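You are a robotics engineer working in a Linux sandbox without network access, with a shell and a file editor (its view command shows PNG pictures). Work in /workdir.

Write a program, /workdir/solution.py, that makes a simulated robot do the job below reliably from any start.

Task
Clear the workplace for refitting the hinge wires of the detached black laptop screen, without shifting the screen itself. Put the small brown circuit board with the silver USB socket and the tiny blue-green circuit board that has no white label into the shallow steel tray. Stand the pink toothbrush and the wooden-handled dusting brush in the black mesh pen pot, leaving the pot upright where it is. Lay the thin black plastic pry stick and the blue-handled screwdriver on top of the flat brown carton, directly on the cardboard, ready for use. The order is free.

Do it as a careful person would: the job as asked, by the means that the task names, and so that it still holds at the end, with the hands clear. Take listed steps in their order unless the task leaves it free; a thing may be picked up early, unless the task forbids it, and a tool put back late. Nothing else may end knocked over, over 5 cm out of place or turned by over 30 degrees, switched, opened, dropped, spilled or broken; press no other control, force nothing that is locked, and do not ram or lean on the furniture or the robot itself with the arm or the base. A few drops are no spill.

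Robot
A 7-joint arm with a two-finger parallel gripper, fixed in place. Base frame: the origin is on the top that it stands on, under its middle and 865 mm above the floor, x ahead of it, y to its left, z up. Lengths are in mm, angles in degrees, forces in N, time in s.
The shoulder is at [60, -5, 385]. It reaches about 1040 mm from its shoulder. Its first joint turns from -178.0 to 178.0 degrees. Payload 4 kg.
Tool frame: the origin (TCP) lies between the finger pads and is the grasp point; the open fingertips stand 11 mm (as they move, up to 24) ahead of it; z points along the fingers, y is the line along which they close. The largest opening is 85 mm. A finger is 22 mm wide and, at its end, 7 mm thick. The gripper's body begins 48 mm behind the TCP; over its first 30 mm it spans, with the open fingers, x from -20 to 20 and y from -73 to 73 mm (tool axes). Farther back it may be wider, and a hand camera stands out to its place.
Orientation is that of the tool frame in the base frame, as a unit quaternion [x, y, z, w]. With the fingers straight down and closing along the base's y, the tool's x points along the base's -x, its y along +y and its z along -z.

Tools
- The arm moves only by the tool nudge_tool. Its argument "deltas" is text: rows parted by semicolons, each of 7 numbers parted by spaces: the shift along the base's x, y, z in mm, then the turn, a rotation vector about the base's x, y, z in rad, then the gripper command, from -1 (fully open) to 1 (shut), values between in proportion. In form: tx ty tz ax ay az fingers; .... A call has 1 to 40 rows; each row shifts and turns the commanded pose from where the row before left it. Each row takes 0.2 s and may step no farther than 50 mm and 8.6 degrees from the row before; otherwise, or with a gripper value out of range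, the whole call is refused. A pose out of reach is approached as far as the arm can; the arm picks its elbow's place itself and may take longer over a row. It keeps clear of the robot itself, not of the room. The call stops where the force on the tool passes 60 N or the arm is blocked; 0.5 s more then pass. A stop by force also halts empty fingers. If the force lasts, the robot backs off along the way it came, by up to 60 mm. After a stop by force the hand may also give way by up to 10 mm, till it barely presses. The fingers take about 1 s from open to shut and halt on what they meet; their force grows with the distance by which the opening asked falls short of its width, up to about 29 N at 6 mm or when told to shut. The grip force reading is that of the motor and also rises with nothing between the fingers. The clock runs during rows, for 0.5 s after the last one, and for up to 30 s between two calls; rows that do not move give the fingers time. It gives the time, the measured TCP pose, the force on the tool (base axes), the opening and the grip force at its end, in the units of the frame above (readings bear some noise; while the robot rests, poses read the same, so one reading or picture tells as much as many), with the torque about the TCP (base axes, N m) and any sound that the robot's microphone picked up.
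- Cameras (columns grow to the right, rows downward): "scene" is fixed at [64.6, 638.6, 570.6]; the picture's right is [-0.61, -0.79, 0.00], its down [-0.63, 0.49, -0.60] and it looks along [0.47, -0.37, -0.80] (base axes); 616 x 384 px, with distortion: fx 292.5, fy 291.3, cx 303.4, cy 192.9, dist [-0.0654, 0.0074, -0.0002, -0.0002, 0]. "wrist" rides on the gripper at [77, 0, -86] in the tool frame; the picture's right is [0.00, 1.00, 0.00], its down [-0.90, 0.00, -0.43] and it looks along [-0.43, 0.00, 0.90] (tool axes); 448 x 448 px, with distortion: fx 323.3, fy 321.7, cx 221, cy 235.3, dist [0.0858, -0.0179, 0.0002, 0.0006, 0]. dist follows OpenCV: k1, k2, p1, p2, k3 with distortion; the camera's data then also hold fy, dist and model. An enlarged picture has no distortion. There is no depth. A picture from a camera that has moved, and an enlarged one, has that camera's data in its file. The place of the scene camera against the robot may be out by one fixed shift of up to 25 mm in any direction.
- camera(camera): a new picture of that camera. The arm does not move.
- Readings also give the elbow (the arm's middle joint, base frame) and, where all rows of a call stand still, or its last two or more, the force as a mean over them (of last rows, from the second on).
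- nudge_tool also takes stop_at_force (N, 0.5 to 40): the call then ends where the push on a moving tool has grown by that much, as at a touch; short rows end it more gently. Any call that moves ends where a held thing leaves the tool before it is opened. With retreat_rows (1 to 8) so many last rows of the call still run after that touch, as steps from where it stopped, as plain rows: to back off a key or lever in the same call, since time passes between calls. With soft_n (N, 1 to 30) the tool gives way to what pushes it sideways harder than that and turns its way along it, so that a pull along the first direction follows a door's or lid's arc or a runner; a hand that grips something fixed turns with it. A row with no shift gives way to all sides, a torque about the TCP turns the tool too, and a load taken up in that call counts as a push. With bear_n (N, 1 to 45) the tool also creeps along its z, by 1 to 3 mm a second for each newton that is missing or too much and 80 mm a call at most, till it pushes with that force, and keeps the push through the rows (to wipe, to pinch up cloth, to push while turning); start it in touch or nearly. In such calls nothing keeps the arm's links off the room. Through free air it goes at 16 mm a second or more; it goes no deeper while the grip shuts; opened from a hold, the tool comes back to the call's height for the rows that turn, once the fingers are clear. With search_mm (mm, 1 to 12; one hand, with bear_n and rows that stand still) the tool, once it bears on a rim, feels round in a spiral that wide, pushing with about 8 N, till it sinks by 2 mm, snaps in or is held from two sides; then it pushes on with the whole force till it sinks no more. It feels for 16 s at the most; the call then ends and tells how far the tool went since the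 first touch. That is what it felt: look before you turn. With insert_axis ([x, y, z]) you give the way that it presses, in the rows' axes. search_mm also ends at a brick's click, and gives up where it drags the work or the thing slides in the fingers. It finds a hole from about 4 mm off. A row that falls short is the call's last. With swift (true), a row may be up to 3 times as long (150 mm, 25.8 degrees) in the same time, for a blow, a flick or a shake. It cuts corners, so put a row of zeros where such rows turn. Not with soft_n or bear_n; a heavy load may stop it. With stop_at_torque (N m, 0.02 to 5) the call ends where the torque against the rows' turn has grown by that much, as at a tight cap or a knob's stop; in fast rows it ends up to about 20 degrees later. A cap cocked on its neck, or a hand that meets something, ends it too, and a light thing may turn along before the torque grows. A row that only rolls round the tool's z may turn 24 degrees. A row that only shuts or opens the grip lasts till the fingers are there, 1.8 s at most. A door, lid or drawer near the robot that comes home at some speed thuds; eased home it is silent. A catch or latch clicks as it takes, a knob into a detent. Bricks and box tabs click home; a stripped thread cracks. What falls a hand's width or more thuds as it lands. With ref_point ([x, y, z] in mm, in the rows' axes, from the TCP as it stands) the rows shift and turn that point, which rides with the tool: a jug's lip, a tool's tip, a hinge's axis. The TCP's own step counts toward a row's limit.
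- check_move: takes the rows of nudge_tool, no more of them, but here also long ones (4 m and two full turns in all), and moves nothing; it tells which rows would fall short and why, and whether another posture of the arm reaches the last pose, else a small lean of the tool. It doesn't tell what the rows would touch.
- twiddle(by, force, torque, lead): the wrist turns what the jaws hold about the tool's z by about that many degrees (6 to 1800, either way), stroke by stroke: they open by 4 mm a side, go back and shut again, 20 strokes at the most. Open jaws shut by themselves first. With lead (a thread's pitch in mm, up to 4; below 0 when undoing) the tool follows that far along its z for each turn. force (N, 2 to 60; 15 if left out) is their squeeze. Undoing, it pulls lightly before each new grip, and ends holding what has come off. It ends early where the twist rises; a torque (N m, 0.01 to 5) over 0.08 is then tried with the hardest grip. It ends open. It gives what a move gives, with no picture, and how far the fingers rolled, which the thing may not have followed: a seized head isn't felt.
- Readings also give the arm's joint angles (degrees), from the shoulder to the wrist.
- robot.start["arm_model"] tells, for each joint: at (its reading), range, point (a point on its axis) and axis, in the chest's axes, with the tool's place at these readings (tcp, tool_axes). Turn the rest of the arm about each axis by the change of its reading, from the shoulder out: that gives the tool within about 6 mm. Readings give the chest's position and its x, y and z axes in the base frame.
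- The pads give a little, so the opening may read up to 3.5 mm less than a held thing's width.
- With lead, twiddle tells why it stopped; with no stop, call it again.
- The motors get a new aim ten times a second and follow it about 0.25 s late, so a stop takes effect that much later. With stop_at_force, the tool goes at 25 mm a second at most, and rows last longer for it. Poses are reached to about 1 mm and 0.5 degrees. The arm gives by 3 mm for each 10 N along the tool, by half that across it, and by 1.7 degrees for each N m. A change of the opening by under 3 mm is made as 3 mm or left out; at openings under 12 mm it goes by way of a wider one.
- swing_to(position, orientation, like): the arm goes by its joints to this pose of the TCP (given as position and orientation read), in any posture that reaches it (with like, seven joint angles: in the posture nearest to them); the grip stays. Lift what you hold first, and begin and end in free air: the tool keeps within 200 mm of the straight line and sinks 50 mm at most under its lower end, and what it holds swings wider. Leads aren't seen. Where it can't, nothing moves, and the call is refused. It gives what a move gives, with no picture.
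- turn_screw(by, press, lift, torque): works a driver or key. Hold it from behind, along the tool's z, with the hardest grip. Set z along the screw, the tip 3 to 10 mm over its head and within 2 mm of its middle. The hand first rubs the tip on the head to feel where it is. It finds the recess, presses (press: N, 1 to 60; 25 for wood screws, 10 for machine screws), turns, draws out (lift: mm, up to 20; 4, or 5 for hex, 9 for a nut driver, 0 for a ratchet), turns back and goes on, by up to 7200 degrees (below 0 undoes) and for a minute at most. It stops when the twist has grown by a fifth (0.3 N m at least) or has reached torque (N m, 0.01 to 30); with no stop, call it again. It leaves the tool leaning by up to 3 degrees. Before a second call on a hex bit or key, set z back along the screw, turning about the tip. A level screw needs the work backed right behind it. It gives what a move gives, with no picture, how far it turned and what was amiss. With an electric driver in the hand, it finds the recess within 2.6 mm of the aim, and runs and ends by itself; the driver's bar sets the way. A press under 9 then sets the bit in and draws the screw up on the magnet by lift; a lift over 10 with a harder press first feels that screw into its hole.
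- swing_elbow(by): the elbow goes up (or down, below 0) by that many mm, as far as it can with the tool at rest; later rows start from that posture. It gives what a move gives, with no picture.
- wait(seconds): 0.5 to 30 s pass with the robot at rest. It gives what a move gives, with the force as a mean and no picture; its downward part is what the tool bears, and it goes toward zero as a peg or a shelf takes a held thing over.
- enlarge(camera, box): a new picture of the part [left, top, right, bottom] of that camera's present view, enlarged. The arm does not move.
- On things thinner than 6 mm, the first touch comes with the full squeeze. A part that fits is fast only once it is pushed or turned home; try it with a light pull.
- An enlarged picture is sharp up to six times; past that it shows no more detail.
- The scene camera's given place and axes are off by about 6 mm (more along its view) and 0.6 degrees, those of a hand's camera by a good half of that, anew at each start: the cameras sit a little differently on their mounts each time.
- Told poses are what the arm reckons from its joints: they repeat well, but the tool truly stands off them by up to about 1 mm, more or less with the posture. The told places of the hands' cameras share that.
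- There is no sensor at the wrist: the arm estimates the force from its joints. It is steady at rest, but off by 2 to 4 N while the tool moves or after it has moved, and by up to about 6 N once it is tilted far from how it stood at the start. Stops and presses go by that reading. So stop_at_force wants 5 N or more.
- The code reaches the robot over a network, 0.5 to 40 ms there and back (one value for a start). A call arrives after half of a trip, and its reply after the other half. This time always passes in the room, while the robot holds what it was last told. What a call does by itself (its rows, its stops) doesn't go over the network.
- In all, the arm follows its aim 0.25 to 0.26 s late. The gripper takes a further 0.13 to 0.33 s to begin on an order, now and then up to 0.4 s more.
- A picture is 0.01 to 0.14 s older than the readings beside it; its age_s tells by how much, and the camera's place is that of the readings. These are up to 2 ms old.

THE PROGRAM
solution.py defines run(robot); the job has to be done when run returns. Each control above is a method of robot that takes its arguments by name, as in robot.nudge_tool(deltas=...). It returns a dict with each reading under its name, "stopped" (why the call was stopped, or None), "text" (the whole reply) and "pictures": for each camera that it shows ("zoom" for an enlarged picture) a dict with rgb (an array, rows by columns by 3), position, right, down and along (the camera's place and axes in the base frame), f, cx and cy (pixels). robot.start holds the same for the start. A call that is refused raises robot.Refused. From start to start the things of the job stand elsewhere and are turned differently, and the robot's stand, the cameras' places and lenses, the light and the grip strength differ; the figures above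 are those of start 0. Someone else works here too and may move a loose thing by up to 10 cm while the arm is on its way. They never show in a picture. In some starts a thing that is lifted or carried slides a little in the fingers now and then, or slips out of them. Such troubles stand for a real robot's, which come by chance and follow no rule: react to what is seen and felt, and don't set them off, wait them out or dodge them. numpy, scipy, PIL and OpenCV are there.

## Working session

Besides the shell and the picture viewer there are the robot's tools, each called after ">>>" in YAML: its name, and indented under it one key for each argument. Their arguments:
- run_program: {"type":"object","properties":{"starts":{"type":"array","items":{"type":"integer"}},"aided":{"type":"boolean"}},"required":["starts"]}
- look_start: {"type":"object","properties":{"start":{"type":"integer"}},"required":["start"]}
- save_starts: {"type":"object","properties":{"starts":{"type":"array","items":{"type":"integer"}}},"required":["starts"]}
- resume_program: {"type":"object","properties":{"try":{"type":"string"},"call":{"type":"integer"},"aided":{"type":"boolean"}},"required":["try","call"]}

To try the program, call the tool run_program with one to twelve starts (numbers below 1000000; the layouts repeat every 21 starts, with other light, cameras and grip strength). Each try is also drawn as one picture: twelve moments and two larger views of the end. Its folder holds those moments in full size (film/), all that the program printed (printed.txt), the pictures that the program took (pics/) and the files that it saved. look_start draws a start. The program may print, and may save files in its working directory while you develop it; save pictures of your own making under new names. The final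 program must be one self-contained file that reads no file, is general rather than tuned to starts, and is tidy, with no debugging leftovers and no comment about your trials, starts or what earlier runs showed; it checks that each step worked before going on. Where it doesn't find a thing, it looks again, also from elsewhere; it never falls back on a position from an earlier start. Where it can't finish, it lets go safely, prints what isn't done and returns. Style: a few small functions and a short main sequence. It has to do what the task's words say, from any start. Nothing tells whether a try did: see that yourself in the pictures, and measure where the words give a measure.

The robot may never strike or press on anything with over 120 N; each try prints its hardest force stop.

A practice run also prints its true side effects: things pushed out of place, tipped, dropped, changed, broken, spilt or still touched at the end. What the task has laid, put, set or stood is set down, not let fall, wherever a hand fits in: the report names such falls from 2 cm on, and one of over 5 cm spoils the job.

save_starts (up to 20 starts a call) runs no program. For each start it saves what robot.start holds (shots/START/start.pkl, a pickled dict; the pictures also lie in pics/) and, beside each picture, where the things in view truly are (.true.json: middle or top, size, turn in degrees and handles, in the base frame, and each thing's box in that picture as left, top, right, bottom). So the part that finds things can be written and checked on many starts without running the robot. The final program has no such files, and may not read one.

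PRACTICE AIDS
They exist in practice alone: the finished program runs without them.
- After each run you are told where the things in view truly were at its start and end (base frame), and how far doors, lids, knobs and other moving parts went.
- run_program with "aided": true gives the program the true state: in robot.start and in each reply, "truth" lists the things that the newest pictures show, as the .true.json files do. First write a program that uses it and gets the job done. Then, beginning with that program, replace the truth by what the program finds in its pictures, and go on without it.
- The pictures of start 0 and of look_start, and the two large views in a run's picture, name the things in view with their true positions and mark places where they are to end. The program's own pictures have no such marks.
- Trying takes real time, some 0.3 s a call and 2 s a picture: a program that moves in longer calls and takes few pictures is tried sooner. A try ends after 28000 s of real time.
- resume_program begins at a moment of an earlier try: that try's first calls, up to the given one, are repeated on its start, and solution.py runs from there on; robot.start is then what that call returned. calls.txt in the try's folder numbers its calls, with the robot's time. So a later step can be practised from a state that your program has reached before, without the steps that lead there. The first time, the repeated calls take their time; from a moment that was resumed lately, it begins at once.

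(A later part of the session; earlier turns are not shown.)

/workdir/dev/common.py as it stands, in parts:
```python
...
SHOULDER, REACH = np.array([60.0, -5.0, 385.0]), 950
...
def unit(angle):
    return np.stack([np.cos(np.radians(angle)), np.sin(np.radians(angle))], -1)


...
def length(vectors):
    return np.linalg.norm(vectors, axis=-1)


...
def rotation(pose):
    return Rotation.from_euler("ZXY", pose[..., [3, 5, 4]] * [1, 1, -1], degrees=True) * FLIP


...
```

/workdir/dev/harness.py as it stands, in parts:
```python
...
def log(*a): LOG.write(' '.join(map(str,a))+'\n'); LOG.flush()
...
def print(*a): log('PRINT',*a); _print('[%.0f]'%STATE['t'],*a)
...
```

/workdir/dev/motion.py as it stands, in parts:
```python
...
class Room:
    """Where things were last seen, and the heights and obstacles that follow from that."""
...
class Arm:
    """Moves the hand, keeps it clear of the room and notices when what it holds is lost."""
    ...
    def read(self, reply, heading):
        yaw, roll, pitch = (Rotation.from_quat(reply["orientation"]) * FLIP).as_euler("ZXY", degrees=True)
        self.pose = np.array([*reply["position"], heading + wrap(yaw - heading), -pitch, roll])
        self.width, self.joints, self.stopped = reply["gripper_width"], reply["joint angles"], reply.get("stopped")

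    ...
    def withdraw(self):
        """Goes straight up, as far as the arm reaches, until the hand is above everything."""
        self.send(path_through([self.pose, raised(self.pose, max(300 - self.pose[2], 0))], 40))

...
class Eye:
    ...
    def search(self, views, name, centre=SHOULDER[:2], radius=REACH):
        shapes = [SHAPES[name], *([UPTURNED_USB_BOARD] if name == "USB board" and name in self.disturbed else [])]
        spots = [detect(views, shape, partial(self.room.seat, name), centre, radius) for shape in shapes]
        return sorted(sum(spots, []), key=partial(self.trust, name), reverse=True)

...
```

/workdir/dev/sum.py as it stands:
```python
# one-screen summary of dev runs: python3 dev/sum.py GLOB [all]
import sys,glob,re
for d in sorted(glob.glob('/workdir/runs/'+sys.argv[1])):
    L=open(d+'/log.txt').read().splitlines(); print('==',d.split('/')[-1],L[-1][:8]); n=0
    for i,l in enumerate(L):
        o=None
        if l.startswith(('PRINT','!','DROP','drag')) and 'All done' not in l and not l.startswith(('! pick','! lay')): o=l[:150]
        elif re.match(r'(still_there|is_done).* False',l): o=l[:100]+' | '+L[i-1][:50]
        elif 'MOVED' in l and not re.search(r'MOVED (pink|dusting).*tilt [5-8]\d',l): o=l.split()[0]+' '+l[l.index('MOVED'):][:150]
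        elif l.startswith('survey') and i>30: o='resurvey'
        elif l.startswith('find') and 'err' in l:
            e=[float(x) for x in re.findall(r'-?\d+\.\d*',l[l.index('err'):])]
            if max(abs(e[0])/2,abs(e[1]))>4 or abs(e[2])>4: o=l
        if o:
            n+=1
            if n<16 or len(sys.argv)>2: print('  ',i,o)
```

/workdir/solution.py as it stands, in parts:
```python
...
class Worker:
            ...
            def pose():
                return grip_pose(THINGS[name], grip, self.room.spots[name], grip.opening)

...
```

>>> run_program:
  starts: [94,89,85,70,96,97,98,99]
  aided: true

```text
start 94: the program ran to its end; ended at 329 s after 207 calls; force stops 0; side effects: none; picture: runs/031_start94/film.png
truly, at the start (base frame, mm): brown USB socket board middle [596.0, 425.0, -61.0], turned 105.0 degrees; screw tray top [165.0, 612.0, -121.0], turned -76.0 degrees; small green circuit board middle [322.0, 479.0, -69.0], turned -132.0 degrees; steel screw tray middle [165.0, 612.0, -118.0], turned -76.0 degrees; pink toothbrush middle [380.0, 373.0, -63.0], turned 89.0 degrees; pen pot middle [263.0, 847.0, -75.0], turned 0.0 degrees; dusting brush middle [427.0, 312.0, -64.0], turned 82.0 degrees; plastic pry stick middle [379.0, 675.0, -123.0], turned 91.0 degrees; flat carton middle [458.0, 398.0, -98.0], turned 0.0 degrees; small cross screwdriver middle [346.0, 672.0, -119.0], turned 94.0 degrees; near hinge arm middle [698.0, 229.0, -61.0], turned to 0.0 degrees (shut 0.0, open 120.0); foam can cap middle [257.0, 326.0, 157.0], turned 84.0 degrees; short curled black aerial wire middle [700.0, 290.0, -62.0]; long black aerial wire middle [724.0, 240.0, -75.0]; screen panel middle [602.0, 355.0, -66.0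], turned 0.0 degrees; detached screen housing middle [602.0, 355.0, -66.0], turned 0.0 degrees
truly, at the end (base frame, mm): brown USB socket board middle [156.0, 632.0, -118.0], turned 104.0 degrees; screw tray top [165.0, 612.0, -121.0], turned -76.0 degrees; small green circuit board middle [171.0, 590.0, -119.0], turned -165.0 degrees; steel screw tray middle [165.0, 612.0, -118.0], turned -76.0 degrees; pink toothbrush middle [245.0, 868.0, -35.0], turned 78.0 degrees; pen pot middle [263.0, 847.0, -75.0], turned 0.0 degrees; dusting brush middle [268.0, 869.0, -36.0], turned 79.0 degrees; plastic pry stick middle [353.0, 446.0, -68.0], turned 90.0 degrees; flat carton middle [459.0, 399.0, -98.0], turned 0.0 degrees; small cross screwdriver middle [401.0, 351.0, -65.0], turned 0.0 degrees; foam can cap middle [257.0, 326.0, 157.0], turned 84.0 degrees; foam cleaner can middle [257.0, 326.0, 40.0], turned 84.0 degrees; steel bracket middle [257.0, 410.0, -69.0], turned 65.0 degrees
truly, parts that move: near hinge arm turns from 0 (shut) to 120 (open) degrees: 0 at the start, 0 to 0 on the way, 0 at the end; curved tweezers leg turns from 0 (shut) to 3 (open) degrees: -0 at the start, -0 to -0 on the way, -0 at the end; straight tweezers leg turns from 0 (shut) to 3 (open) degrees: -0 at the start, -0 to -0 on the way, -0 at the end; far hinge inner screw turns from 0 (shut) to 720 (open) degrees: 0 at the start, 0 to 0 on the way, 0 at the end; far hinge outer screw turns from 0 (shut) to 720 (open) degrees: 0 at the start, 0 to 0 on the way, 0 at the end; far hinge arm turns from 0 (shut) to 120 (open) degrees: 0 at the start, 0 to 0 on the way, 0 at the end
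[329] All done.

start 89: the program ran to its end; ended at 334 s after 214 calls; force stops 0; side effects: none; picture: runs/031_start89/film.png
truly, at the start (base frame, mm): brown USB socket board middle [670.0, -115.0, -61.0], turned 122.0 degrees; screw tray top [538.0, 371.0, -121.0], turned -108.0 degrees; small green circuit board middle [736.0, 95.0, -69.0], turned -53.0 degrees; steel screw tray middle [538.0, 371.0, -118.0], turned -108.0 degrees; pink toothbrush middle [567.0, 31.0, -63.0], turned 44.0 degrees; pen pot middle [820.0, 448.0, -75.0], turned -45.0 degrees; dusting brush middle [557.0, -46.0, -64.0], turned 37.0 degrees; plastic pry stick middle [752.0, 246.0, -123.0], turned 52.0 degrees; flat carton middle [641.0, -7.0, -98.0], turned -45.0 degrees; small cross screwdriver middle [661.0, 331.0, -119.0], turned 85.0 degrees; foam can cap middle [447.0, 84.0, 157.0], turned 39.0 degrees; foam cleaner can middle [447.0, 84.0, 40.0], turned 39.0 degrees; screen panel middle [712.0, -139.0, -66.0], turned -45.0 degrees; detached screen housing middle [712.0, -139.0, -66.0], turned -45.0 degrees; near hinge arm middle [691.0, -297.0, -61.0], turned to 0.0 degrees (shut 0.0, open 120.0); short curled black aerial wire middle [735.0, -254.0, -62.0]
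truly, at the end (base frame, mm): brown USB socket board middle [534.0, 351.0, -118.0], turned -108.0 degrees; screw tray top [538.0, 372.0, -121.0], turned -108.0 degrees; small green circuit board middle [542.0, 388.0, -119.0], turned -19.0 degrees; steel screw tray middle [538.0, 372.0, -118.0], turned -108.0 degrees; pink toothbrush middle [822.0, 476.0, -36.0], turned 27.0 degrees; pen pot middle [820.0, 449.0, -75.0], turned -45.0 degrees; dusting brush middle [839.0, 460.0, -36.0], turned 30.0 degrees; plastic pry stick middle [590.0, 117.0, -68.0], turned 15.0 degrees; flat carton middle [641.0, -7.0, -98.0], turned -45.0 degrees; small cross screwdriver middle [570.0, -2.0, -65.0], turned -45.0 degrees; foam can cap middle [447.0, 84.0, 157.0], turned 39.0 degrees; foam cleaner can middle [447.0, 84.0, 40.0], turned 39.0 degrees; steel bracket middle [506.0, 144.0, -69.0], turned 20.0 degrees
truly, parts that move: near hinge arm turns from 0 (shut) to 120 (open) degrees: 0 at the start, 0 to 0 on the way, 0 at the end; curved tweezers leg turns from 0 (shut) to 3 (open) degrees: -0 at the start, -0 to -0 on the way, -0 at the end; straight tweezers leg turns from 0 (shut) to 3 (open) degrees: -0 at the start, -0 to -0 on the way, -0 at the end
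[334] All done.

start 85: the program ran to its end; ended at 420 s after 273 calls; force stops 0; side effects: none; picture: runs/031_start85/film.png
truly, at the start (base frame, mm): brown USB socket board middle [648.0, 368.0, -61.0], turned -126.0 degrees; screw tray top [235.0, 594.0, -121.0], turned 153.0 degrees; small green circuit board middle [473.0, 469.0, -69.0], turned 25.0 degrees; steel screw tray middle [235.0, 594.0, -118.0], turned 153.0 degrees; pink toothbrush middle [430.0, 323.0, -63.0], turned 89.0 degrees; pen pot middle [313.0, 797.0, -75.0], turned 0.0 degrees; dusting brush middle [477.0, 262.0, -64.0], turned 82.0 degrees; plastic pry stick middle [439.0, 599.0, -123.0], turned 95.0 degrees; flat carton middle [508.0, 348.0, -98.0], turned 0.0 degrees; small cross screwdriver middle [396.0, 622.0, -119.0], turned 94.0 degrees; foam can cap middle [307.0, 276.0, 157.0], turned 84.0 degrees; foam cleaner can middle [307.0, 276.0, 40.0], turned 84.0 degrees; rubber bumper middle [378.0, 328.0, -69.0], turned -13.0 degrees; curved tweezers leg middle [491.0, 397.0, -66.0], turned to -0.0 degrees (shut 0.0, open 3.0); curved tweezers middle [492.0, 397.0, -69.0], turned -30.0 degrees; screen panel middle [652.0, 305.0, -66.0], turned 0.0 degrees
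truly, at the end (base frame, mm): brown USB socket board middle [254.0, 587.0, -118.0], turned -117.0 degrees; screw tray top [235.0, 595.0, -121.0], turned 153.0 degrees; small green circuit board middle [214.0, 605.0, -120.0], turned 63.0 degrees; steel screw tray middle [235.0, 595.0, -118.0], turned 153.0 degrees; pink toothbrush middle [296.0, 819.0, -36.0], turned 72.0 degrees; pen pot middle [313.0, 797.0, -75.0], turned 0.0 degrees; dusting brush middle [319.0, 818.0, -36.0], turned 74.0 degrees; plastic pry stick middle [452.0, 458.0, -68.0], turned 1.0 degrees; flat carton middle [509.0, 349.0, -98.0], turned 0.0 degrees; small cross screwdriver middle [441.0, 374.0, -65.0], turned -29.0 degrees; foam cleaner can middle [307.0, 276.0, 40.0], turned 84.0 degrees; steel bracket middle [307.0, 360.0, -69.0], turned 65.0 degrees; small star screwdriver middle [367.0, 627.0, -119.0], turned 88.0 degrees
truly, parts that move: curved tweezers leg turns from 0 (shut) to 3 (open) degrees: -0 at the start, -0 to -0 on the way, -0 at the end; straight tweezers leg turns from 0 (shut) to 3 (open) degrees: -0 at the start, -0 to -0 on the way, -0 at the end; far hinge arm turns from 0 (shut) to 120 (open) degrees: 0 at the start, 0 to 0 on the way, 0 at the end; far hinge inner screw turns from 0 (shut) to 720 (open) degrees: 0 at the start, 0 to 0 on the way, 0 at the end; far hinge outer screw turns from 0 (shut) to 720 (open) degrees: 0 at the start, 0 to 0 on the way, 0 at the end
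[141] blue-green board: the blue-green board slipped out
[156] blue-green board: no pose is within reach and clear
[420] All done.

start 70: the program ran to its end; ended at 327 s after 216 calls; force stops 0; side effects: none; picture: runs/031_start70/film.png
truly, at the start (base frame, mm): brown USB socket board middle [558.0, -270.0, -61.0], turned 140.0 degrees; screw tray top [531.0, 340.0, -121.0], turned -8.0 degrees; small green circuit board middle [686.0, 5.0, -69.0], turned -41.0 degrees; steel screw tray middle [531.0, 340.0, -118.0], turned -8.0 degrees; pink toothbrush middle [497.0, -40.0, -63.0], turned 44.0 degrees; pen pot middle [749.0, 377.0, -75.0], turned -45.0 degrees; dusting brush middle [487.0, -117.0, -64.0], turned 37.0 degrees; plastic pry stick middle [710.0, 174.0, -123.0], turned 46.0 degrees; flat carton middle [571.0, -78.0, -98.0], turned -45.0 degrees; small cross screwdriver middle [684.0, 196.0, -119.0], turned 49.0 degrees; foam can cap middle [377.0, 13.0, 157.0], turned 39.0 degrees; wireless card middle [622.0, 382.0, -124.0], turned -39.0 degrees; foam cleaner can middle [377.0, 13.0, 40.0], turned 39.0 degrees; steel bracket middle [436.0, 73.0, -69.0], turned 20.0 degrees; spare memory module middle [665.0, 354.0, -124.0], turned -45.0 degrees
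truly, at the end (base frame, mm): brown USB socket board middle [553.0, 342.0, -118.0], turned -98.0 degrees; screw tray top [532.0, 341.0, -121.0], turned -8.0 degrees; small green circuit board middle [511.0, 344.0, -119.0], turned 82.0 degrees; steel screw tray middle [532.0, 341.0, -118.0], turned -8.0 degrees; pink toothbrush middle [753.0, 405.0, -35.0], turned 30.0 degrees; pen pot middle [749.0, 377.0, -75.0], turned -45.0 degrees; dusting brush middle [769.0, 387.0, -36.0], turned 28.0 degrees; plastic pry stick middle [517.0, 46.0, -68.0], turned 15.0 degrees; flat carton middle [571.0, -78.0, -98.0], turned -45.0 degrees; small cross screwdriver middle [501.0, -72.0, -65.0], turned -45.0 degrees; foam can cap middle [377.0, 13.0, 157.0], turned 39.0 degrees; foam cleaner can middle [377.0, 13.0, 40.0], turned 39.0 degrees; wireless card middle [622.0, 382.0, -124.0], turned -39.0 degrees; spare memory module middle [665.0, 354.0, -124.0], turned -45.0 degrees
truly, parts that move: curved tweezers leg turns from 0 (shut) to 3 (open) degrees: -0 at the start, -0 to -0 on the way, -0 at the end; straight tweezers leg turns from 0 (shut) to 3 (open) degrees: -0 at the start, -0 to -0 on the way, -0 at the end; near hinge inner screw turns from 0 (shut) to 720 (open) degrees: 0 at the start, 0 to 0 on the way, 0 at the end; near hinge outer screw turns from 0 (shut) to 720 (open) degrees: 0 at the start, 0 to 0 on the way, 0 at the end; near hinge arm turns from 0 (shut) to 120 (open) degrees: 0 at the start, 0 to 0 on the way, 0 at the end
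[327] All done.

start 96: the program ran to its end; ended at 412 s after 373 calls; force stops 0; side effects: none; picture: runs/031_start96/film.png
truly, at the start (base frame, mm): brown USB socket board middle [673.0, 292.0, -61.0], turned 133.0 degrees; screw tray top [209.0, 548.0, -121.0], turned -169.0 degrees; small green circuit board middle [358.0, 382.0, -69.0], turned 130.0 degrees; steel screw tray middle [209.0, 548.0, -118.0], turned -169.0 degrees; pink toothbrush middle [430.0, 323.0, -63.0], turned 89.0 degrees; pen pot middle [313.0, 797.0, -75.0], turned 0.0 degrees; dusting brush middle [477.0, 262.0, -64.0], turned 82.0 degrees; plastic pry stick middle [429.0, 625.0, -123.0], turned 91.0 degrees; flat carton middle [508.0, 348.0, -98.0], turned 0.0 degrees; small cross screwdriver middle [396.0, 622.0, -119.0], turned 94.0 degrees; foam can cap middle [307.0, 276.0, 157.0], turned 84.0 degrees; foam cleaner can middle [307.0, 276.0, 40.0], turned 84.0 degrees; steel bracket middle [307.0, 360.0, -69.0], turned 65.0 degrees
truly, at the end (base frame, mm): brown USB socket board middle [222.0, 535.0, -118.0], turned 82.0 degrees; screw tray top [212.0, 545.0, -121.0], turned -169.0 degrees; small green circuit board middle [358.0, 382.0, -69.0], turned 130.0 degrees; steel screw tray middle [212.0, 545.0, -118.0], turned -169.0 degrees; pink toothbrush middle [430.0, 323.0, -63.0], turned 89.0 degrees; pen pot middle [313.0, 797.0, -75.0], turned 0.0 degrees; dusting brush middle [477.0, 262.0, -64.0], turned 82.0 degrees; plastic pry stick middle [429.0, 625.0, -123.0], turned 91.0 degrees; flat carton middle [509.0, 349.0, -98.0], turned 0.0 degrees; small cross screwdriver middle [396.0, 622.0, -119.0], turned 94.0 degrees; steel bracket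 middle [307.0, 360.0, -69.0], turned 65.0 degrees; small star screwdriver middle [367.0, 627.0, -119.0], turned 88.0 degrees; wireless card middle [220.0, 710.0, -124.0], turned 6.0 degrees; spare memory module middle [270.0, 720.0, -124.0], turned 0.0 degrees; spare solid state drive middle [320.0, 730.0, -124.0], turned 3.0 degrees; straight tweezers middle [475.0, 602.0, -124.0], turned 86.0 degrees
truly, parts that move: curved tweezers leg turns from 0 (shut) to 3 (open) degrees: -0 at the start, -0 to -0 on the way, -0 at the end; near hinge arm turns from 0 (shut) to 120 (open) degrees: 0 at the start, 0 to 0 on the way, 0 at the end; near hinge inner screw turns from 0 (shut) to 720 (open) degrees: 0 at the start, 0 to 0 on the way, 0 at the end; straight tweezers leg turns from 0 (shut) to 3 (open) degrees: -0 at the start, -0 to -0 on the way, -0 at the end
[109] USB board: the USB board slipped out
[156] USB board: the arm fell short (None)
[161] USB board: the arm fell short (None)
[166] USB board: the arm fell short (None)
[171] blue-green board: the arm fell short (None)
[174] blue-green board: the arm fell short (None)
[178] blue-green board: the arm fell short (None)
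[183] blue-green board: the arm fell short (None)
[187] dusting brush: the arm fell short (None)
[191] dusting brush: the arm fell short (None)
[195] dusting brush: the arm fell short (None)
[198] dusting brush: the arm fell short (None)
[202] toothbrush: the arm fell short (None)
[205] toothbrush: the arm fell short (None)
[209] toothbrush: the arm fell short (None)
[213] toothbrush: the arm fell short (None)
[216] pry stick: the arm fell short (None)
[219] pry stick: the arm fell short (None)
[222] pry stick: the arm fell short (None)
[234] pry stick: the arm fell short (None)
[247] screwdriver: the arm fell short (None)
[250] screwdriver: the arm fell short (None)
[252] screwdriver: the arm fell short (None)
[259] screwdriver: the arm fell short (None)
[283] USB board: the arm fell short (None)
[287] USB board: the arm fell short (None)
[290] USB board: the arm fell short (None)
[296] USB board: the arm fell short (None)
[301] blue-green board: the arm fell short (None)
[304] blue-green board: the arm fell short (None)
[308] blue-green board: the arm fell short (None)
[313] blue-green board: the arm fell short (None)
[317] dusting brush: the arm fell short (None)
[321] dusting brush: the arm fell short (None)
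[324] dusting brush: the arm fell short (None)
[328] dusting brush: the arm fell short (None)
[332] toothbrush: the arm fell short (None)
[335] toothbrush: the arm fell short (None)
[339] toothbrush: the arm fell short (None)
[342] toothbrush: the arm fell short (None)
[346] pry stick: the arm fell short (None)
[349] pry stick: the arm fell short (None)
[352] pry stick: the arm fell short (None)
[364] pry stick: the arm fell short (None)
[376] screwdriver: the arm fell short (None)
[379] screwdriver: the arm fell short (None)
[382] screwdriver: the arm fell short (None)
[388] screwdriver: the arm fell short (None)
[412] Not done: the USB board is not in its place, the blue-green board is not in its place, the dusting brush is not in its place, the toothbrush is not in its place, the pry stick is not in its place, the screwdriver is not in its place

start 97: the program ran to its end; ended at 354 s after 225 calls; force stops 0; side effects: none; picture: runs/031_start97/film.png
truly, at the start (base frame, mm): brown USB socket board middle [704.0, -166.0, -61.0], turned -125.0 degrees; screw tray top [605.0, 270.0, -121.0], turned -27.0 degrees; small green circuit board middle [621.0, 120.0, -69.0], turned -68.0 degrees; steel screw tray middle [605.0, 270.0, -118.0], turned -27.0 degrees; pink toothbrush middle [567.0, -40.0, -63.0], turned 44.0 degrees; pen pot middle [820.0, 378.0, -75.0], turned -45.0 degrees; dusting brush middle [557.0, -116.0, -64.0], turned 37.0 degrees; plastic pry stick middle [780.0, 174.0, -123.0], turned 46.0 degrees; flat carton middle [641.0, -78.0, -98.0], turned -45.0 degrees; small cross screwdriver middle [755.0, 196.0, -119.0], turned 49.0 degrees; foam can cap middle [447.0, 13.0, 157.0], turned 39.0 degrees; screen panel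 middle [712.0, -210.0, -66.0], turned -45.0 degrees; detached screen housing middle [712.0, -210.0, -66.0], turned -45.0 degrees; near hinge arm middle [691.0, -367.0, -61.0], turned to 0.0 degrees (shut 0.0, open 120.0); short curled black aerial wire middle [735.0, -325.0, -62.0]; foam cleaner can middle [447.0, 13.0, 40.0], turned 39.0 degrees
truly, at the end (base frame, mm): brown USB socket board middle [585.0, 282.0, -118.0], turned 62.0 degrees; screw tray top [605.0, 270.0, -121.0], turned -27.0 degrees; small green circuit board middle [618.0, 263.0, -119.0], turned -118.0 degrees; steel screw tray middle [605.0, 270.0, -118.0], turned -27.0 degrees; pink toothbrush middle [825.0, 406.0, -36.0], turned 25.0 degrees; pen pot middle [820.0, 378.0, -75.0], turned -45.0 degrees; dusting brush middle [840.0, 387.0, -36.0], turned 27.0 degrees; plastic pry stick middle [681.0, 38.0, -68.0], turned -45.0 degrees; flat carton middle [641.0, -78.0, -98.0], turned -45.0 degrees; small cross screwdriver middle [606.0, -7.0, -65.0], turned -75.0 degrees; foam can cap middle [447.0, 13.0, 157.0], turned 39.0 degrees; foam cleaner can middle [447.0, 13.0, 40.0], turned 39.0 degrees; steel bracket middle [506.0, 73.0, -69.0], turned 20.0 degrees
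truly, parts that move: near hinge arm turns from 0 (shut) to 120 (open) degrees: 0 at the start, 0 to 0 on the way, 0 at the end; curved tweezers leg turns from 0 (shut) to 3 (open) degrees: -0 at the start, -0 to -0 on the way, -0 at the end; far hinge arm turns from 0 (shut) to 120 (open) degrees: 0 at the start, 0 to 0 on the way, 0 at the end; straight tweezers leg turns from 0 (shut) to 3 (open) degrees: -0 at the start, -0 to -0 on the way, -0 at the end
[354] All done.

start 98: the program ran to its end; ended at 377 s after 248 calls; force stops 0; side effects: none; picture: runs/031_start98/film.png
truly, at the start (base frame, mm): brown USB socket board middle [699.0, -204.0, -61.0], turned -175.0 degrees; screw tray top [573.0, 319.0, -121.0], turned -120.0 degrees; small green circuit board middle [688.0, -48.0, -69.0], turned -130.0 degrees; steel screw tray middle [573.0, 319.0, -118.0], turned -120.0 degrees; pink toothbrush middle [532.0, -76.0, -63.0], turned 44.0 degrees; pen pot middle [785.0, 342.0, -75.0], turned -45.0 degrees; dusting brush middle [522.0, -152.0, -64.0], turned 37.0 degrees; plastic pry stick middle [584.0, 171.0, -123.0], turned -46.0 degrees; flat carton middle [606.0, -113.0, -98.0], turned -45.0 degrees; small cross screwdriver middle [720.0, 160.0, -119.0], turned 49.0 degrees
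truly, at the end (base frame, mm): brown USB socket board middle [564.0, 301.0, -118.0], turned -120.0 degrees; screw tray top [573.0, 319.0, -121.0], turned -120.0 degrees; small green circuit board middle [584.0, 338.0, -119.0], turned -30.0 degrees; steel screw tray middle [573.0, 319.0, -118.0], turned -120.0 degrees; pink toothbrush middle [792.0, 370.0, -35.0], turned 29.0 degrees; pen pot middle [785.0, 342.0, -75.0], turned -45.0 degrees; dusting brush middle [806.0, 350.0, -36.0], turned 26.0 degrees; plastic pry stick middle [552.0, -24.0, -68.0], turned 45.0 degrees; flat carton middle [606.0, -113.0, -98.0], turned -45.0 degrees; small cross screwdriver middle [629.0, 18.0, -65.0], turned -46.0 degrees; foam can cap middle [412.0, -22.0, 157.0], turned 39.0 degrees; foam cleaner can middle [412.0, -22.0, 40.0], turned 39.0 degrees; wireless card middle [658.0, 346.0, -124.0], turned -39.0 degrees; steel bracket middle [471.0, 37.0, -69.0], turned 20.0 degrees
truly, parts that move: curved tweezers leg turns from 0 (shut) to 3 (open) degrees: -0 at the start, -0 to -0 on the way, -0 at the end; straight tweezers leg turns from 0 (shut) to 3 (open) degrees: -0 at the start, -0 to -0 on the way, -0 at the end; far hinge inner screw turns from 0 (shut) to 720 (open) degrees: 0 at the start, 0 to 0 on the way, 0 at the end; far hinge outer screw turns from 0 (shut) to 720 (open) degrees: 0 at the start, 0 to 0 on the way, 0 at the end; far hinge arm turns from 0 (shut) to 120 (open) degrees: 0 at the start, 0 to 0 on the way, 0 at the end
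[257] pry stick: the pry stick slipped out
[377] All done.

start 99: the program ran to its end; ended at 327 s after 216 calls; force stops 0; side effects: none; picture: runs/031_start99/film.png
truly, at the start (base frame, mm): brown USB socket board middle [746.0, -137.0, -61.0], turned -105.0 degrees; screw tray top [643.0, 346.0, -121.0], turned 161.0 degrees; small green circuit board middle [718.0, 115.0, -69.0], turned 118.0 degrees; steel screw tray middle [643.0, 346.0, -118.0], turned 161.0 degrees; pink toothbrush middle [603.0, -5.0, -63.0], turned 44.0 degrees; pen pot middle [855.0, 413.0, -75.0], turned -45.0 degrees; dusting brush middle [593.0, -81.0, -64.0], turned 37.0 degrees; plastic pry stick middle [800.0, 210.0, -123.0], turned 28.0 degrees; flat carton middle [677.0, -42.0, -98.0], turned -45.0 degrees; small cross screwdriver middle [582.0, 296.0, -119.0], turned 130.0 degrees; foam can cap middle [483.0, 49.0, 157.0], turned 39.0 degrees; foam cleaner can middle [483.0, 49.0, 40.0], turned 39.0 degrees; near hinge arm middle [726.0, -332.0, -61.0], turned to 0.0 degrees (shut 0.0, open 120.0)
truly, at the end (base frame, mm): brown USB socket board middle [665.0, 341.0, -118.0], turned -110.0 degrees; screw tray top [644.0, 347.0, -121.0], turned 160.0 degrees; small green circuit board middle [622.0, 354.0, -119.0], turned 71.0 degrees; steel screw tray middle [644.0, 347.0, -118.0], turned 160.0 degrees; pink toothbrush middle [861.0, 441.0, -36.0], turned 28.0 degrees; pen pot middle [856.0, 413.0, -75.0], turned -45.0 degrees; dusting brush middle [876.0, 423.0, -36.0], turned 28.0 degrees; plastic pry stick middle [714.0, 73.0, -68.0], turned -45.0 degrees; flat carton middle [677.0, -42.0, -98.0], turned -45.0 degrees; small cross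 screwdriver middle [605.0, 29.0, -65.0], turned -135.0 degrees; foam can cap middle [483.0, 49.0, 157.0], turned 39.0 degrees; foam cleaner can middle [483.0, 49.0, 40.0], turned 39.0 degrees; steel bracket middle [542.0, 108.0, -69.0], turned 20.0 degrees; wireless card middle [728.0, 417.0, -124.0], turned -39.0 degrees; small star screwdriver middle [774.0, 255.0, -119.0], turned 43.0 degrees; spare memory module middle [771.0, 389.0, -124.0], turned -45.0 degrees
truly, parts that move: near hinge arm turns from 0 (shut) to 120 (open) degrees: 0 at the start, 0 to 0 on the way, 0 at the end; curved tweezers leg turns from 0 (shut) to 3 (open) degrees: -0 at the start, -0 to -0 on the way, -0 at the end; straight tweezers leg turns from 0 (shut) to 3 (open) degrees: -0 at the start, -0 to -0 on the way, -0 at the end
[327] All done.
```

```bash
cd /workdir; L=runs/031_start96/log.txt; n=$(grep -n 'slipped' $L | head -1 | cut -d: -f1); m=$(grep -n 'fell short' $L | head -1 | cut -d: -f1); sed -n "$((n-4)),$((m+22))p" $L | grep -v '^track\|^search\|^tri' | cut -c1-170; python3 dev/sum.py 031_start85; python3 dev/sum.py 031_start9[78]
```

```text
    105.4 [680, 292, -24, -47, 12, 0] w 13.6 43.8 q [36, 80, 17, 47, -7, 52, -76]   rel [-9, 5, 23] yaw 179 tilt 1
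    106.3 [680, 292, 1, -47, 12, 0] w 13.6 44.0 q [37, 77, 18, 48, -6, 53, -76]   rel [-8, 5, 23] yaw 179 tilt 0
pick USB board 
    109.1 [452, 426, -7, 27, 12, 0] w 0.0 35.0 q [50, 63, 1, 90, 14, 17, -36] stopped in row 11: the held thing left the t  rel [28, -7, 68] yaw 107 tilt 163
! lay  Slipped('the USB board slipped out')
PRINT USB board: the USB board slipped out
    110.5 [452, 426, -7, 27, 12, 0] w 12.0 0.0 q [50, 63, 1, 90, 14, 17, -36]  
    112.0 [440, 420, 77, 27, 12, 0] w 12.0 0.1 q [50, 52, 0, 94, 13, 23, -35]  
free_hand  
    113.7 [441, 420, 77, 27, 12, 0] w 84.8 0.0 q [50, 52, 0, 94, 13, 23, -35]  
    116.2 [199, 516, 23, 75, 25, 0] w 84.8 0.0 q [82, 57, 10, 114, 22, -17, -26]  
find tray 0.91 err [ 0.4 -1.4] -0.4
    119.0 [436, 408, 21, 48, 21, 0] w 84.8 0.1 q [49, 57, 2, 106, 29, -5, -29]  
    123.3 [484, 450, 25, 7, 5, 0] w 84.8 0.0 q [47, 65, -4, 71, 11, 40, -50]  
    126.5 [486, 449, 24, 87, 5, 0] w 84.8 0.0 q [32, 69, -27, 71, 32, 43, 22]  
gauge  USB board flat 0.96 -> 0.96U z -70 slope 0 err [0.5 0.7] 2.6 true z -68.0 tilt 163
find USB board 0.96 err [0.5 0.7] 2.6
plan_grip USB board (-4.0, 0.0, 180.0, 42.0, 0.0, 28.0, 0.0, -24.0, 0.0)
    128.2 [486, 449, 24, 87, 5, 0] w 42.4 0.1 q [32, 69, -27, 71, 32, 43, 22]  
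    129.6 [486, 449, 24, 87, 5, 0] w 42.4 0.0 q [37, 67, -16, 71, 16, 40, 32]  
    134.6 [492, 443, -10, -43, -24, 0] w 42.4 0.0 q [33, 75, -2, 59, -27, 54, -60]  
still_there USB board True err [4.5 0.9] 2.6
    135.4 [489, 447, -30, -43, -24, 0] w 42.4 0.1 q [34, 78, -2, 58, -27, 53, -60]  
still_there USB board True err [5.1 0.6] 0.9
    136.2 [488, 447, -32, -45, -24, 0] w 42.4 0.0 q [34, 77, -2, 59, -28, 52, -60]  
    138.2 [489, 447, -46, -45, -24, 0] w 42.4 0.1 q [34, 79, -2, 57, -28, 52, -60] stopped in row 7: the force on the tool chan 
feel True 8.9 above end
    138.9 [488, 447, -44, -45, -24, 0] w 42.4 0.1 q [34, 79, -2, 58, -28, 52, -60]  
    140.2 [488, 447, -44, -45, -24, 0] w 28.0 43.9 q [34, 79, -2, 58, -28, 52, -60]  
    141.4 [488, 447, -31, -45, -24, 0] w 28.0 43.6 q [34, 77, -2, 59, -28, 52, -61]   rel [7, 0, 24] yaw 179 tilt 164
    142.5 [487, 447, -5, -45, -24, 0] w 28.0 44.1 q [34, 74, -2, 60, -27, 53, -62]   rel [7, 0, 23] yaw -180 tilt 163
pick USB board 
    148.4 [219, 527, -75, 73, 35, 0] w 28.0 43.9 q [87, 77, 18, 111, 12, -43, -26]   rel [6, 0, 24] yaw 180 tilt 104
    150.8 [219, 527, -75, 71, 64, 0] w 28.0 43.8 q [91, 98, 14, 112, -13, -88, -23]   rel [6, 0, 23] yaw 2 tilt 76
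    153.4 [218, 527, -99, 71, 64, 0] w 28.0 43.9 q [91, 101, 14, 108, -14, -88, -23] stopped in row 10: the force on the tool cha  rel [6, 0, 23] yaw 2 tilt 75
feel True 5.6 above end
    154.1 [218, 526, -98, 71, 64, 0] w 28.0 44.2 q [91, 101, 14, 108, -14, -88, -23]   rel [6, 1, 24] yaw 2 tilt 75
    155.2 [218, 526, -98, 71, 64, 0] w 36.8 0.0 q [91, 101, 14, 108, -14, -88, -23]   MOVED brown USB socket board [226.0, 548.0, -103.0]->[222.0, 535.0, -118.0] yaw 73.0
    156.1 [212, 510, -84, 71, 64, 0] w 36.8 0.0 q [92, 100, 14, 112, -14, -91, -23]  
! lay  Trouble('the arm fell short (None)')
PRINT USB board: the arm fell short (None)
    157.3 [212, 510, -84, 71, 64, 0] w 48.8 0.0 q [92, 100, 14, 112, -14, -91, -23]  
    158.0 [212, 510, -84, 71, 64, 0] w 48.8 0.0 q [92, 100, 14, 112, -14, -91, -23]  
free_hand  
    159.3 [212, 510, -84, 71, 64, 0] w 84.8 0.0 q [92, 100, 14, 112, -14, -91, -23]  
    160.0 [212, 510, -84, 71, 64, 0] w 84.8 0.0 q [92, 100, 14, 112, -14, -91, -23]  
    160.8 [212, 510, -84, 71, 64, 0] w 84.8 0.1 q [92, 100, 14, 112, -14, -91, -23]  
! survey  Trouble('the arm fell short (None)')
! find tray Trouble('the arm fell short (None)')
PRINT USB board: the arm fell short (None)
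    161.5 [212, 510, -84, 71, 64, 0] w 84.8 0.0 q [92, 100, 14, 112, -14, -91, -23]  
    162.2 [212, 510, -84, 71, 64, 0] w 84.8 0.0 q [92, 100, 14, 112, -14, -91, -23]  
free_hand  
    162.9 [212, 510, -84, 71, 64, 0] w 84.8 0.0 q [92, 100, 14, 112, -14, -91, -23]  
    163.6 [212, 510, -84, 71, 64, 0] w 84.8 0.0 q [92, 100, 14, 112, -14, -91, -23]  
    164.3 [212, 510, -84, 71, 64, 0] w 84.8 0.1 q [92, 100, 14, 112, -14, -91, -23]  
! survey  Trouble('the arm fell short (None)')
! find tray Trouble('the arm fell short (None)')
is_done USB board False
    165.1 [212, 510, -84, 71, 64, 0] w 84.8 0.0 q [92, 100, 14, 112, -14, -91, -23]  
    165.8 [212, 510, -84, 71, 64, 0] w 84.8 0.2 q [92, 100, 14, 112, -14, -91, -23]  
! survey  Trouble('the arm fell short (None)')
== 031_start85 cpu 61.1
   113 PRINT blue-green board: the blue-green board slipped out
   131 ! plan_grip blue-green board Trouble('no pose is within reach and clear')
   133 PRINT blue-green board: no pose is within reach and clear
   154 183.0 MOVED small green circuit board [389.0, 527.0, -124.0]->[363.0, 540.0, -123.0] yaw -10.0->-15.0 tilt 176
   156 drag blue-green board gap 22 shift [-39, 22] moved [-26, 13]
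== 031_start97 cpu 53.3
   235 277.5 MOVED plastic pry stick [682.0, 37.0, -51.0]->[681.0, 38.0, -68.0] yaw -45.0->-45.0 tilt 0
   253 296.1 MOVED small cross screwdriver [755.0, 196.0, -119.0]->[785.0, 203.0, -119.0] yaw 49.0->47.0 tilt 0
   255 still_there screwdriver False err [-10.2   7.6] 1.7 | track 0.85 moved [ 16.  -10.5] 0.0 pic48
   256 297.8 MOVED small cross screwdriver [785.0, 203.0, -119.0]->[812.0, 210.0, -119.0] yaw 47.0->46.0 tilt 0
   283 323.8 MOVED small cross screwdriver [606.0, -7.0, -59.0]->[606.0, -7.0, -65.0] yaw -75.0->-75.0 tilt 0
== 031_start98 cpu 57.6
   230 PRINT pry stick: the pry stick slipped out
```

```bash
cd /workdir; L=runs/031_start97/log.txt; sed -n '226,237p;276,285p' $L | cut -c1-190;  L=runs/031_start85/log.txt; sed -n '111,112p;128,133p' $L | cut -c1-190; sed -n 1,40p dev/base.py; grep -n "156.1" -B1 -A3 runs/031_start96/calls.txt
```

```text
feel True 9.4 above end
    267.3 [766, 160, -100, 46, 6, 0] w 20.0 0.0 q [8, 94, -15, 25, 13, 57, 32]  
    268.6 [765, 160, -100, 46, 6, 0] w 6.0 22.4 q [9, 95, -15, 24, 13, 58, 32]  
    269.8 [766, 161, -86, 46, 6, 0] w 6.0 21.6 q [8, 93, -15, 26, 13, 57, 32]   rel [18, 1, 25] yaw -0 tilt 1
    270.8 [765, 161, -61, 46, 6, 0] w 6.0 21.7 q [8, 90, -15, 29, 13, 58, 32]   rel [18, 0, 25] yaw 0 tilt 0
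pick pry stick 
    274.4 [667, 52, -25, -45, 6, 0] w 6.0 21.7 q [13, 70, 11, 72, -8, 35, -47]   rel [19, 0, 24] yaw -0 tilt 1
    275.7 [667, 52, -30, -45, 6, 0] w 6.0 21.4 q [13, 71, 10, 72, -8, 35, -47] stopped in row 4: the force on the tool chan  rel [18, 0, 25] yaw -0 tilt 1
feel True 24.6 above end
    276.4 [667, 52, -28, -45, 6, 0] w 6.0 21.6 q [13, 70, 10, 72, -8, 35, -47]   rel [18, 0, 25] yaw -0 tilt 1
    277.5 [667, 52, -29, -45, 6, 0] w 14.8 0.0 q [13, 70, 10, 72, -8, 35, -47]   MOVED plastic pry stick [682.0, 37.0, -51.0]->[681.0, 38.0, -68.0] yaw -45.0->-45.0 tilt 0
    279.0 [662, 57, 56, -45, 6, 0] w 14.8 0.1 q [14, 61, 12, 76, -8, 41, -48]  
    313.6 [792, 192, -98, 46, 18, 0] w 10.4 22.7 q [7, 92, -12, 34, 0, 40, 40]  
    314.7 [793, 191, -84, 46, 18, 0] w 10.4 22.4 q [7, 90, -12, 35, 0, 41, 40]   rel [20, 1, 29] yaw -0 tilt 0
    315.6 [793, 192, -60, 46, 18, 0] w 10.4 22.4 q [7, 86, -11, 39, 0, 40, 39]   rel [19, 1, 29] yaw -1 tilt 0
pick screwdriver 
    320.0 [598, 18, -24, -75, 18, 0] w 10.4 22.6 q [34, 72, 38, 89, -38, 30, -61]   rel [20, 0, 29] yaw -0 tilt 0
    322.0 [599, 20, -39, -75, 18, 0] w 10.4 22.9 q [34, 74, 37, 88, -38, 29, -62] stopped in row 7: the force on the tool chan  rel [20, 0, 29] yaw -0 tilt 0
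feel True 14.0 above end
    322.7 [598, 20, -38, -75, 18, 0] w 10.4 23.0 q [34, 74, 37, 88, -38, 30, -62]   rel [20, 0, 28] yaw -0 tilt 0
    323.8 [598, 20, -38, -75, 18, 0] w 19.6 0.0 q [34, 74, 37, 88, -38, 30, -62]   MOVED small cross screwdriver [606.0, -7.0, -59.0]->[606.0, -7.0, -65.0] yaw -75.0->-75.0 tilt 0
    325.3 [593, 39, 44, -75, 18, 0] w 19.6 0.1 q [38, 65, 42, 91, -34, 36, -64]  
    138.5 [471, 474, -6, 116, 12, 0] w 28.8 4.7 q [37, 71, -12, 68, 0, 39, 75]   rel [-11, 1, 23] yaw -90 tilt 0
    140.8 [373, 524, -9, 60, 12, 0] w 27.2 0.0 q [64, 65, 9, 84, -22, 21, 19] stopped in row 9: the held thing left the to  rel [-13, 12, 115] yaw -70 tilt 175
    156.4 [388, 526, -30, 98, 6, 0] w 84.8 0.1 q [50, 72, -11, 70, 11, 35, 36]  
tri 0.93 vs 0.93 z -124 slope 0 pic28
gauge  blue-green board flat 0.93 -> 0.93 z -125 slope 0 err [-0.1 -0.2] -0.4 true z -124.0 tilt 175
find blue-green board 0.93 err [-0.1 -0.2] -0.4
! plan_grip blue-green board Trouble('no pose is within reach and clear')
! pick blue-green board Trouble('no pose is within reach and clear')
import numpy as np, time
from scipy.spatial.transform import Rotation as Rot
SH=np.array([60.,-5,385])
def wrap(a): return (a+180)%360-180
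def az(p): return np.degrees(np.arctan2(p[1]-SH[1],p[0]-SH[0]))
def unit(a): return np.array([np.cos(np.radians(a)),np.sin(np.radians(a)),0])
def rot(heading, lean):
    return Rot.from_rotvec([lean[1],-lean[0],0],degrees=True)*Rot.from_euler('z',heading,degrees=True)*Rot.from_euler('x',180,degrees=True)
def unrot(R):
    z=R.apply([0,0,1]); a=np.degrees(np.arccos(np.clip(-z[2],-1,1))); lean=z[:2]/max(np.hypot(*z[:2]),1e-9)*a
    x=Rot.from_rotvec([lean[1],-lean[0],0],degrees=True).inv().apply(R.apply([1,0,0]))
    return np.degrees(np.arctan2(x[1],x[0])),lean
def tool(h,pitch): return rot(h,unit(h)[:2]*pitch)
class Arm:
    def __init__(s, robot):
        s.robot=robot; s.r=robot.start; s.grip=-1; s.verbose=False
        h,_=unrot(s.R); guess=az(s.p)+s.r['joint angles'][6]
        s.h=guess+wrap(h-guess)
    @property
    def p(s): return np.array(s.r['position'])
    @property
    def R(s): return Rot.from_quat(s.r['orientation'])
    def rows(s,p,R,step=40):
        p=np.array(p,float); p0=s.p; h0,l0=unrot(s.R); h0=s.h+wrap(h0-s.h); h1,l1=unrot(R); h1=az(p)+wrap(h1-az(p))
        n=int(max(1,np.ceil(np.linalg.norm(p-p0)/step),np.ceil(np.hypot(h1-h0,np.linalg.norm(l1-l0))/7.5)))
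        Rs=[rot(h0+(h1-h0)*k/n,l0+(l1-l0)*k/n) for k in range(n+1)]
        s.h1=h1
        return [' '.join('%.4f'%v for v in [*(p-p0)/n,*(b*a.inv()).as_rotvec(),s.grip]) for a,b in zip(Rs,Rs[1:])]
    def move(s,p,R=None,step=40,**k):
        R=s.R if R is None else R
        rows=s.rows(p,R,step)
        for i in range(0,len(rows),40):
            s.r=s.robot.nudge_tool(deltas=';'.join(rows[i:i+40]),**k)
        s.h=s.h1
        if s.verbose: print('move',np.round(p),'err',np.round(s.p-p,1),round(np.degrees((s.R*R.inv()).magnitude()),2),np.round(s.r['joint angles']),s.r['stopped'],s.r['contact_force'],s.r['gripper_width'],s.r['t'])
    def fingers(s,w):
        s.grip=1 if w==0 else float(np.clip(1-w/42.7,-1,1))
        s.r=s.robot.nudge_tool(deltas='0 0 0 0 0 0 %f'%s.grip)
        if s.verbose: print('grip',w,s.r['gripper_width'],s.r['finger_force'],s.r['contact_force'],s.r['position'])
def truth(r): return {t['name']:t for t in r['truth']}
84-84 155.2 s nudge_tool
85:85 156.1 s nudge_tool
86-86 157.3 s nudge_tool
87-87 158.0 s nudge_tool
88-88 159.3 s nudge_tool
```

```bash
cd /workdir; cat > dev/feels2.py <<'E'
import glob,re,collections,numpy as np,sys
D=collections.defaultdict(list)
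for f in sorted(sum((glob.glob('/workdir/runs/%s*/log.txt'%g) for g in (sys.argv[1:] or ['021','024','030','031'])),[])):
    L=open(f).read().splitlines(); name=None
    for l in L:
        m=re.match(r'plan_grip (.*) \(',l)
        if m: name=m.group(1); k=0
        elif l.startswith('feel') and name:
            D[name,k].append((float(l.split()[2]),f.split('/')[-2],l.split()[1][0])); k+=1
for k,v in sorted(D.items()):
    a=np.array([x[0] for x in v]); med=np.median(a); print(k,len(a),np.percentile(a,[5,50,90]).round(1),[(x,r[:3]+r[9:],t) for x,r,t in v if x>med+2.5])
E
python3 dev/feels2.py
```

```text
('USB board', 0) 42 [ 8.6  9.4 10.2] []
('USB board', 1) 40 [ 9.7 10.6 12. ] [(13.5, '03198', 'T')]
('blue-green board', 0) 43 [8.6 9.1 9.7] []
('blue-green board', 1) 38 [ 9.4 10.2 10.7] []
('dusting brush', 0) 37 [8.  8.4 8.9] []
('dusting brush', 1) 37 [-1.2 -0.2  0.9] [(5.5, '03189', 'F')]
('dusting brush', 2) 37 [3.  6.8 9. ] [(10.0, '02470', 'T'), (10.1, '02475', 'T'), (9.5, '03185', 'T'), (19.3, '03189', 'T')]
('pry stick', 0) 42 [ 8.8  9.3 10. ] [(14.0, '03094', 'T')]
('pry stick', 1) 36 [ 9.1  9.9 10.2] [(24.6, '03197', 'T')]
('screwdriver', 0) 41 [ 8.8  9.5 10.2] [(18.5, '02470', 'T'), (23.9, '02470', 'T')]
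('screwdriver', 1) 38 [ 9.3  9.8 11.7] [(16.5, '03094', 'T'), (14.0, '03197', 'T')]
('screwdriver', 2) 1 [15.7 15.7 15.7] []
('toothbrush', 0) 37 [8.7 9.  9.4] []
('toothbrush', 1) 37 [-1.4 -0.5  0.6] []
('toothbrush', 2) 37 [2.4 3.9 7.1] [(7.0, '02150', 'T'), (7.2, '02473', 'T'), (9.0, '03094', 'T'), (6.6, '03170', 'T'), (7.4, '03185', 'T'), (8.0, '03194', 'T')]
```

```bash
cd /workdir; cat dev/common.py dev/vision.py dev/motion.py > solution.py; cat >> solution.py <<'E'

def run(robot):
    arm=Arm(robot,Room()); print(arm.pose.round(),arm.joints)
    for d in ['0 0 20 0 0 0 0;0 0 20 0 0 0 0','0 0 3 0 0 0 0','7 19 0 0 0 0 0','-7 -19 20 0 0 0 0','0 0 40 0 0 0 0;0 0 40 0 0 0 0']:
        print(d,'->',robot.check_move(deltas=d)['text'][:420])
    r=robot.nudge_tool(deltas='0 0 20 0 0 0 0;0 0 20 0 0 0 0'); print(r['text'][:700]); print([k for k in r])
    try:
        r=robot.swing_elbow(by=200); print(r['text'][:500])
    except robot.Refused as e: print('refused',e)
    r=robot.nudge_tool(deltas='0 0 20 0 0 0 0;0 0 20 0 0 0 0'); print(r['text'][:500])
E
```

```text
(no output)
```

>>> resume_program:
  try: "031_start96"
  call: 87

```text
start 96: the program ran to its end; ended at 161 s after 8 calls; force stops 0; side effects: none; picture: runs/032_start96/film.png
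truly, at the start (base frame, mm): brown USB socket board middle [673.0, 292.0, -61.0], turned 133.0 degrees; screw tray top [209.0, 548.0, -121.0], turned -169.0 degrees; small green circuit board middle [358.0, 382.0, -69.0], turned 130.0 degrees; steel screw tray middle [209.0, 548.0, -118.0], turned -169.0 degrees; pink toothbrush middle [430.0, 323.0, -63.0], turned 89.0 degrees; pen pot middle [313.0, 797.0, -75.0], turned 0.0 degrees; dusting brush middle [477.0, 262.0, -64.0], turned 82.0 degrees; plastic pry stick middle [429.0, 625.0, -123.0], turned 91.0 degrees; flat carton middle [508.0, 348.0, -98.0], turned 0.0 degrees; small cross screwdriver middle [396.0, 622.0, -119.0], turned 94.0 degrees; foam can cap middle [307.0, 276.0, 157.0], turned 84.0 degrees; foam cleaner can middle [307.0, 276.0, 40.0], turned 84.0 degrees; steel bracket middle [307.0, 360.0, -69.0], turned 65.0 degrees
truly, at the end (base frame, mm): brown USB socket board middle [222.0, 535.0, -118.0], turned 82.0 degrees; screw tray top [212.0, 545.0, -121.0], turned -169.0 degrees; small green circuit board middle [358.0, 382.0, -69.0], turned 130.0 degrees; steel screw tray middle [212.0, 545.0, -118.0], turned -169.0 degrees; pink toothbrush middle [430.0, 323.0, -63.0], turned 89.0 degrees; pen pot middle [313.0, 797.0, -75.0], turned 0.0 degrees; dusting brush middle [477.0, 262.0, -64.0], turned 82.0 degrees; plastic pry stick middle [429.0, 625.0, -123.0], turned 91.0 degrees; flat carton middle [509.0, 349.0, -98.0], turned 0.0 degrees; small cross screwdriver middle [396.0, 622.0, -119.0], turned 94.0 degrees; steel bracket middle [307.0, 360.0, -69.0], turned 65.0 degrees; small star screwdriver middle [367.0, 627.0, -119.0], turned 88.0 degrees; wireless card middle [220.0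, 710.0, -124.0], turned 6.0 degrees; spare memory module middle [270.0, 720.0, -124.0], turned 0.0 degrees; spare solid state drive middle [320.0, 730.0, -124.0], turned 3.0 degrees; straight tweezers middle [475.0, 602.0, -124.0], turned 86.0 degrees
truly, parts that move: curved tweezers leg turns from 0 (shut) to 3 (open) degrees: -0 at the start, -0 to -0 on the way, -0 at the end; near hinge arm turns from 0 (shut) to 120 (open) degrees: 0 at the start, 0 to 0 on the way, 0 at the end; straight tweezers leg turns from 0 (shut) to 3 (open) degrees: -0 at the start, -0 to -0 on the way, -0 at the end
short: row 1, 2 (row 1: the arm would meet the robot's body; short by 20.0 mm and 0.0 degrees; no clear posture reaches the last pose from here; it does with the tool turned by [2.0, 6.0, 13.0] degrees about the base axes)
0 0 3 0 0 0 0 -> every row is in reach
7 19 0 0 0 0 0 -> every row is in reach
-7 -19 20 0 0 0 0 -> would fall short: row 1 (row 1: the arm would meet the robot's body; short by 28.0 mm and 0.0 degrees; no clear posture reaches the last pose from here; it does with the tool turned by [2.0, 6.0, 13.0] degrees about the base axes)
0 0 40 0 0 0 0;0 0 40 0 0 0 0 -> would fall short: row 1, 2 (row 1: the arm would meet the robot's body; short by 40.0 mm and 0.0 degrees; another posture of the arm reaches the last pose)
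t: 159.3
position: [212.5, 510.2, -84.5]
orientation: [0.693, 0.49, 0.432, -0.306]
contact_force: [-0.1, 1.0, 1.4]
moment: [-0.28, 0.2, 0.07]
gripper_width: 42.8
finger_force: 0.0
joint angles: [91.5, 100.0, 13.5, 112.5, -14.1, -91.0, -23.1]
elbow: [54.9, 413.9, 311.0]
out of reach, approached as far as the arm can: row 1 (row 1: the arm would meet the robot's body; short by 20.0 mm and 0.0 degrees)
joints allow a turn about the tool's z of: [250.0, -110.0]
chest position: [0.1, -0.0, 384.8]
chest axes: [[1.0, 0.0, 0.0], [0.0, 1.0, 0.0], [0.0, 0.0, 1.0]]
['stopped', 'text', 't', 'position', 'orientation', 'contact_force', 'moment', 'gripper_width', 'finger_force', 'joint angles', 'elbow', 'out of reach, approached as far as the arm can', "joints allow a turn about the tool's z of", 'chest position', 'chest axes', 'pictures']
t: 160.3
position: [212.9, 511.0, -84.9]
orientation: [0.693, 0.49, 0.432, -0.306]
contact_force: [0.1, 1.1, 0.7]
moment: [-0.35, 0.1, 0.0]
gripper_width: 42.8
finger_force: 0.1
joint angles: [86.6, 99.1, 9.2, 112.3, -11.4, -92.3, -16.7]
elbow: [90.0, 414.0, 317.1]
out of reach, approached as far as the arm can: row 1
chest position: [0.1, -0.0, 384.8]
chest axes: [[1.0, 0.0, 0.0], [0.0, 1.0, 0.0], [0.0, 0.0, 1.0]]
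t: 161.0
position: [212.9, 510.9, -84.9]
orientation: [0.693, 0.49, 0.432, -0.306]
contact_force: [0.2, 1.0, 0.6]
moment: [-0.34, 0.11, 0.01]
gripper_width: 42.8
finger_force: 0.0
joint angles: [86.6, 99.1, 9.3, 112.3, -11.3, -92.3, -16.7]
elbow: [90.0, 414.0, 317.1]
out of reach, approached as far as the arm can: row 1 (row 1: the arm would meet the robot's body; short by 20.0 mm and 0.0 degrees)
joints allow a turn about the tool's z of: [250.0, -130.0]
chest position: [0.1, -0.0, 384.8]
chest
```

```bash
cd /workdir; cat dev/common.py dev/vision.py dev/motion.py > solution.py; cat >> solution.py <<'E'

import re
def run(robot):
    arm=Arm(robot,Room()); arm.withdraw(); out=open('probe.txt','w')
    for az in (-30,0,30,60,80):
        for pitch,z in ((64,-95),(64,0),(45,-60),(45,60),(25,-60),(25,60),(25,200)):
            P=[np.r_[SHOULDER[:2]+r*unit(az),z,az,pitch,0] for r in range(750,250,-15)]
            path=np.array([arm.pose,np.r_[P[0][:2],300,az,25,0],*P]); T=rotation(path)
            rows=np.c_[np.diff(path[:,:3],axis=0),(T[1:]*T[:-1].inv()).as_rotvec()]
            t=robot.check_move(deltas=';'.join(' '.join('%.4f'%v for v in (*r,-1)) for r in rows))['text']
            m=re.search(r'\(row (\d+): ([^;]*)',t)
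            if m:
                p=path[int(m.group(1))]; w=p[:3]-309.5*rotation(p).apply([0,0,1])
                print(az,pitch,z,'wrist',w.round(),'r0 %.0f'%length(w[:2]),'stretch %.0f'%length(w-SHOULDER),m.group(2)[:30],file=out)
            else: print(az,pitch,z,t[:40],file=out)
E
```

```text
(no output)
```

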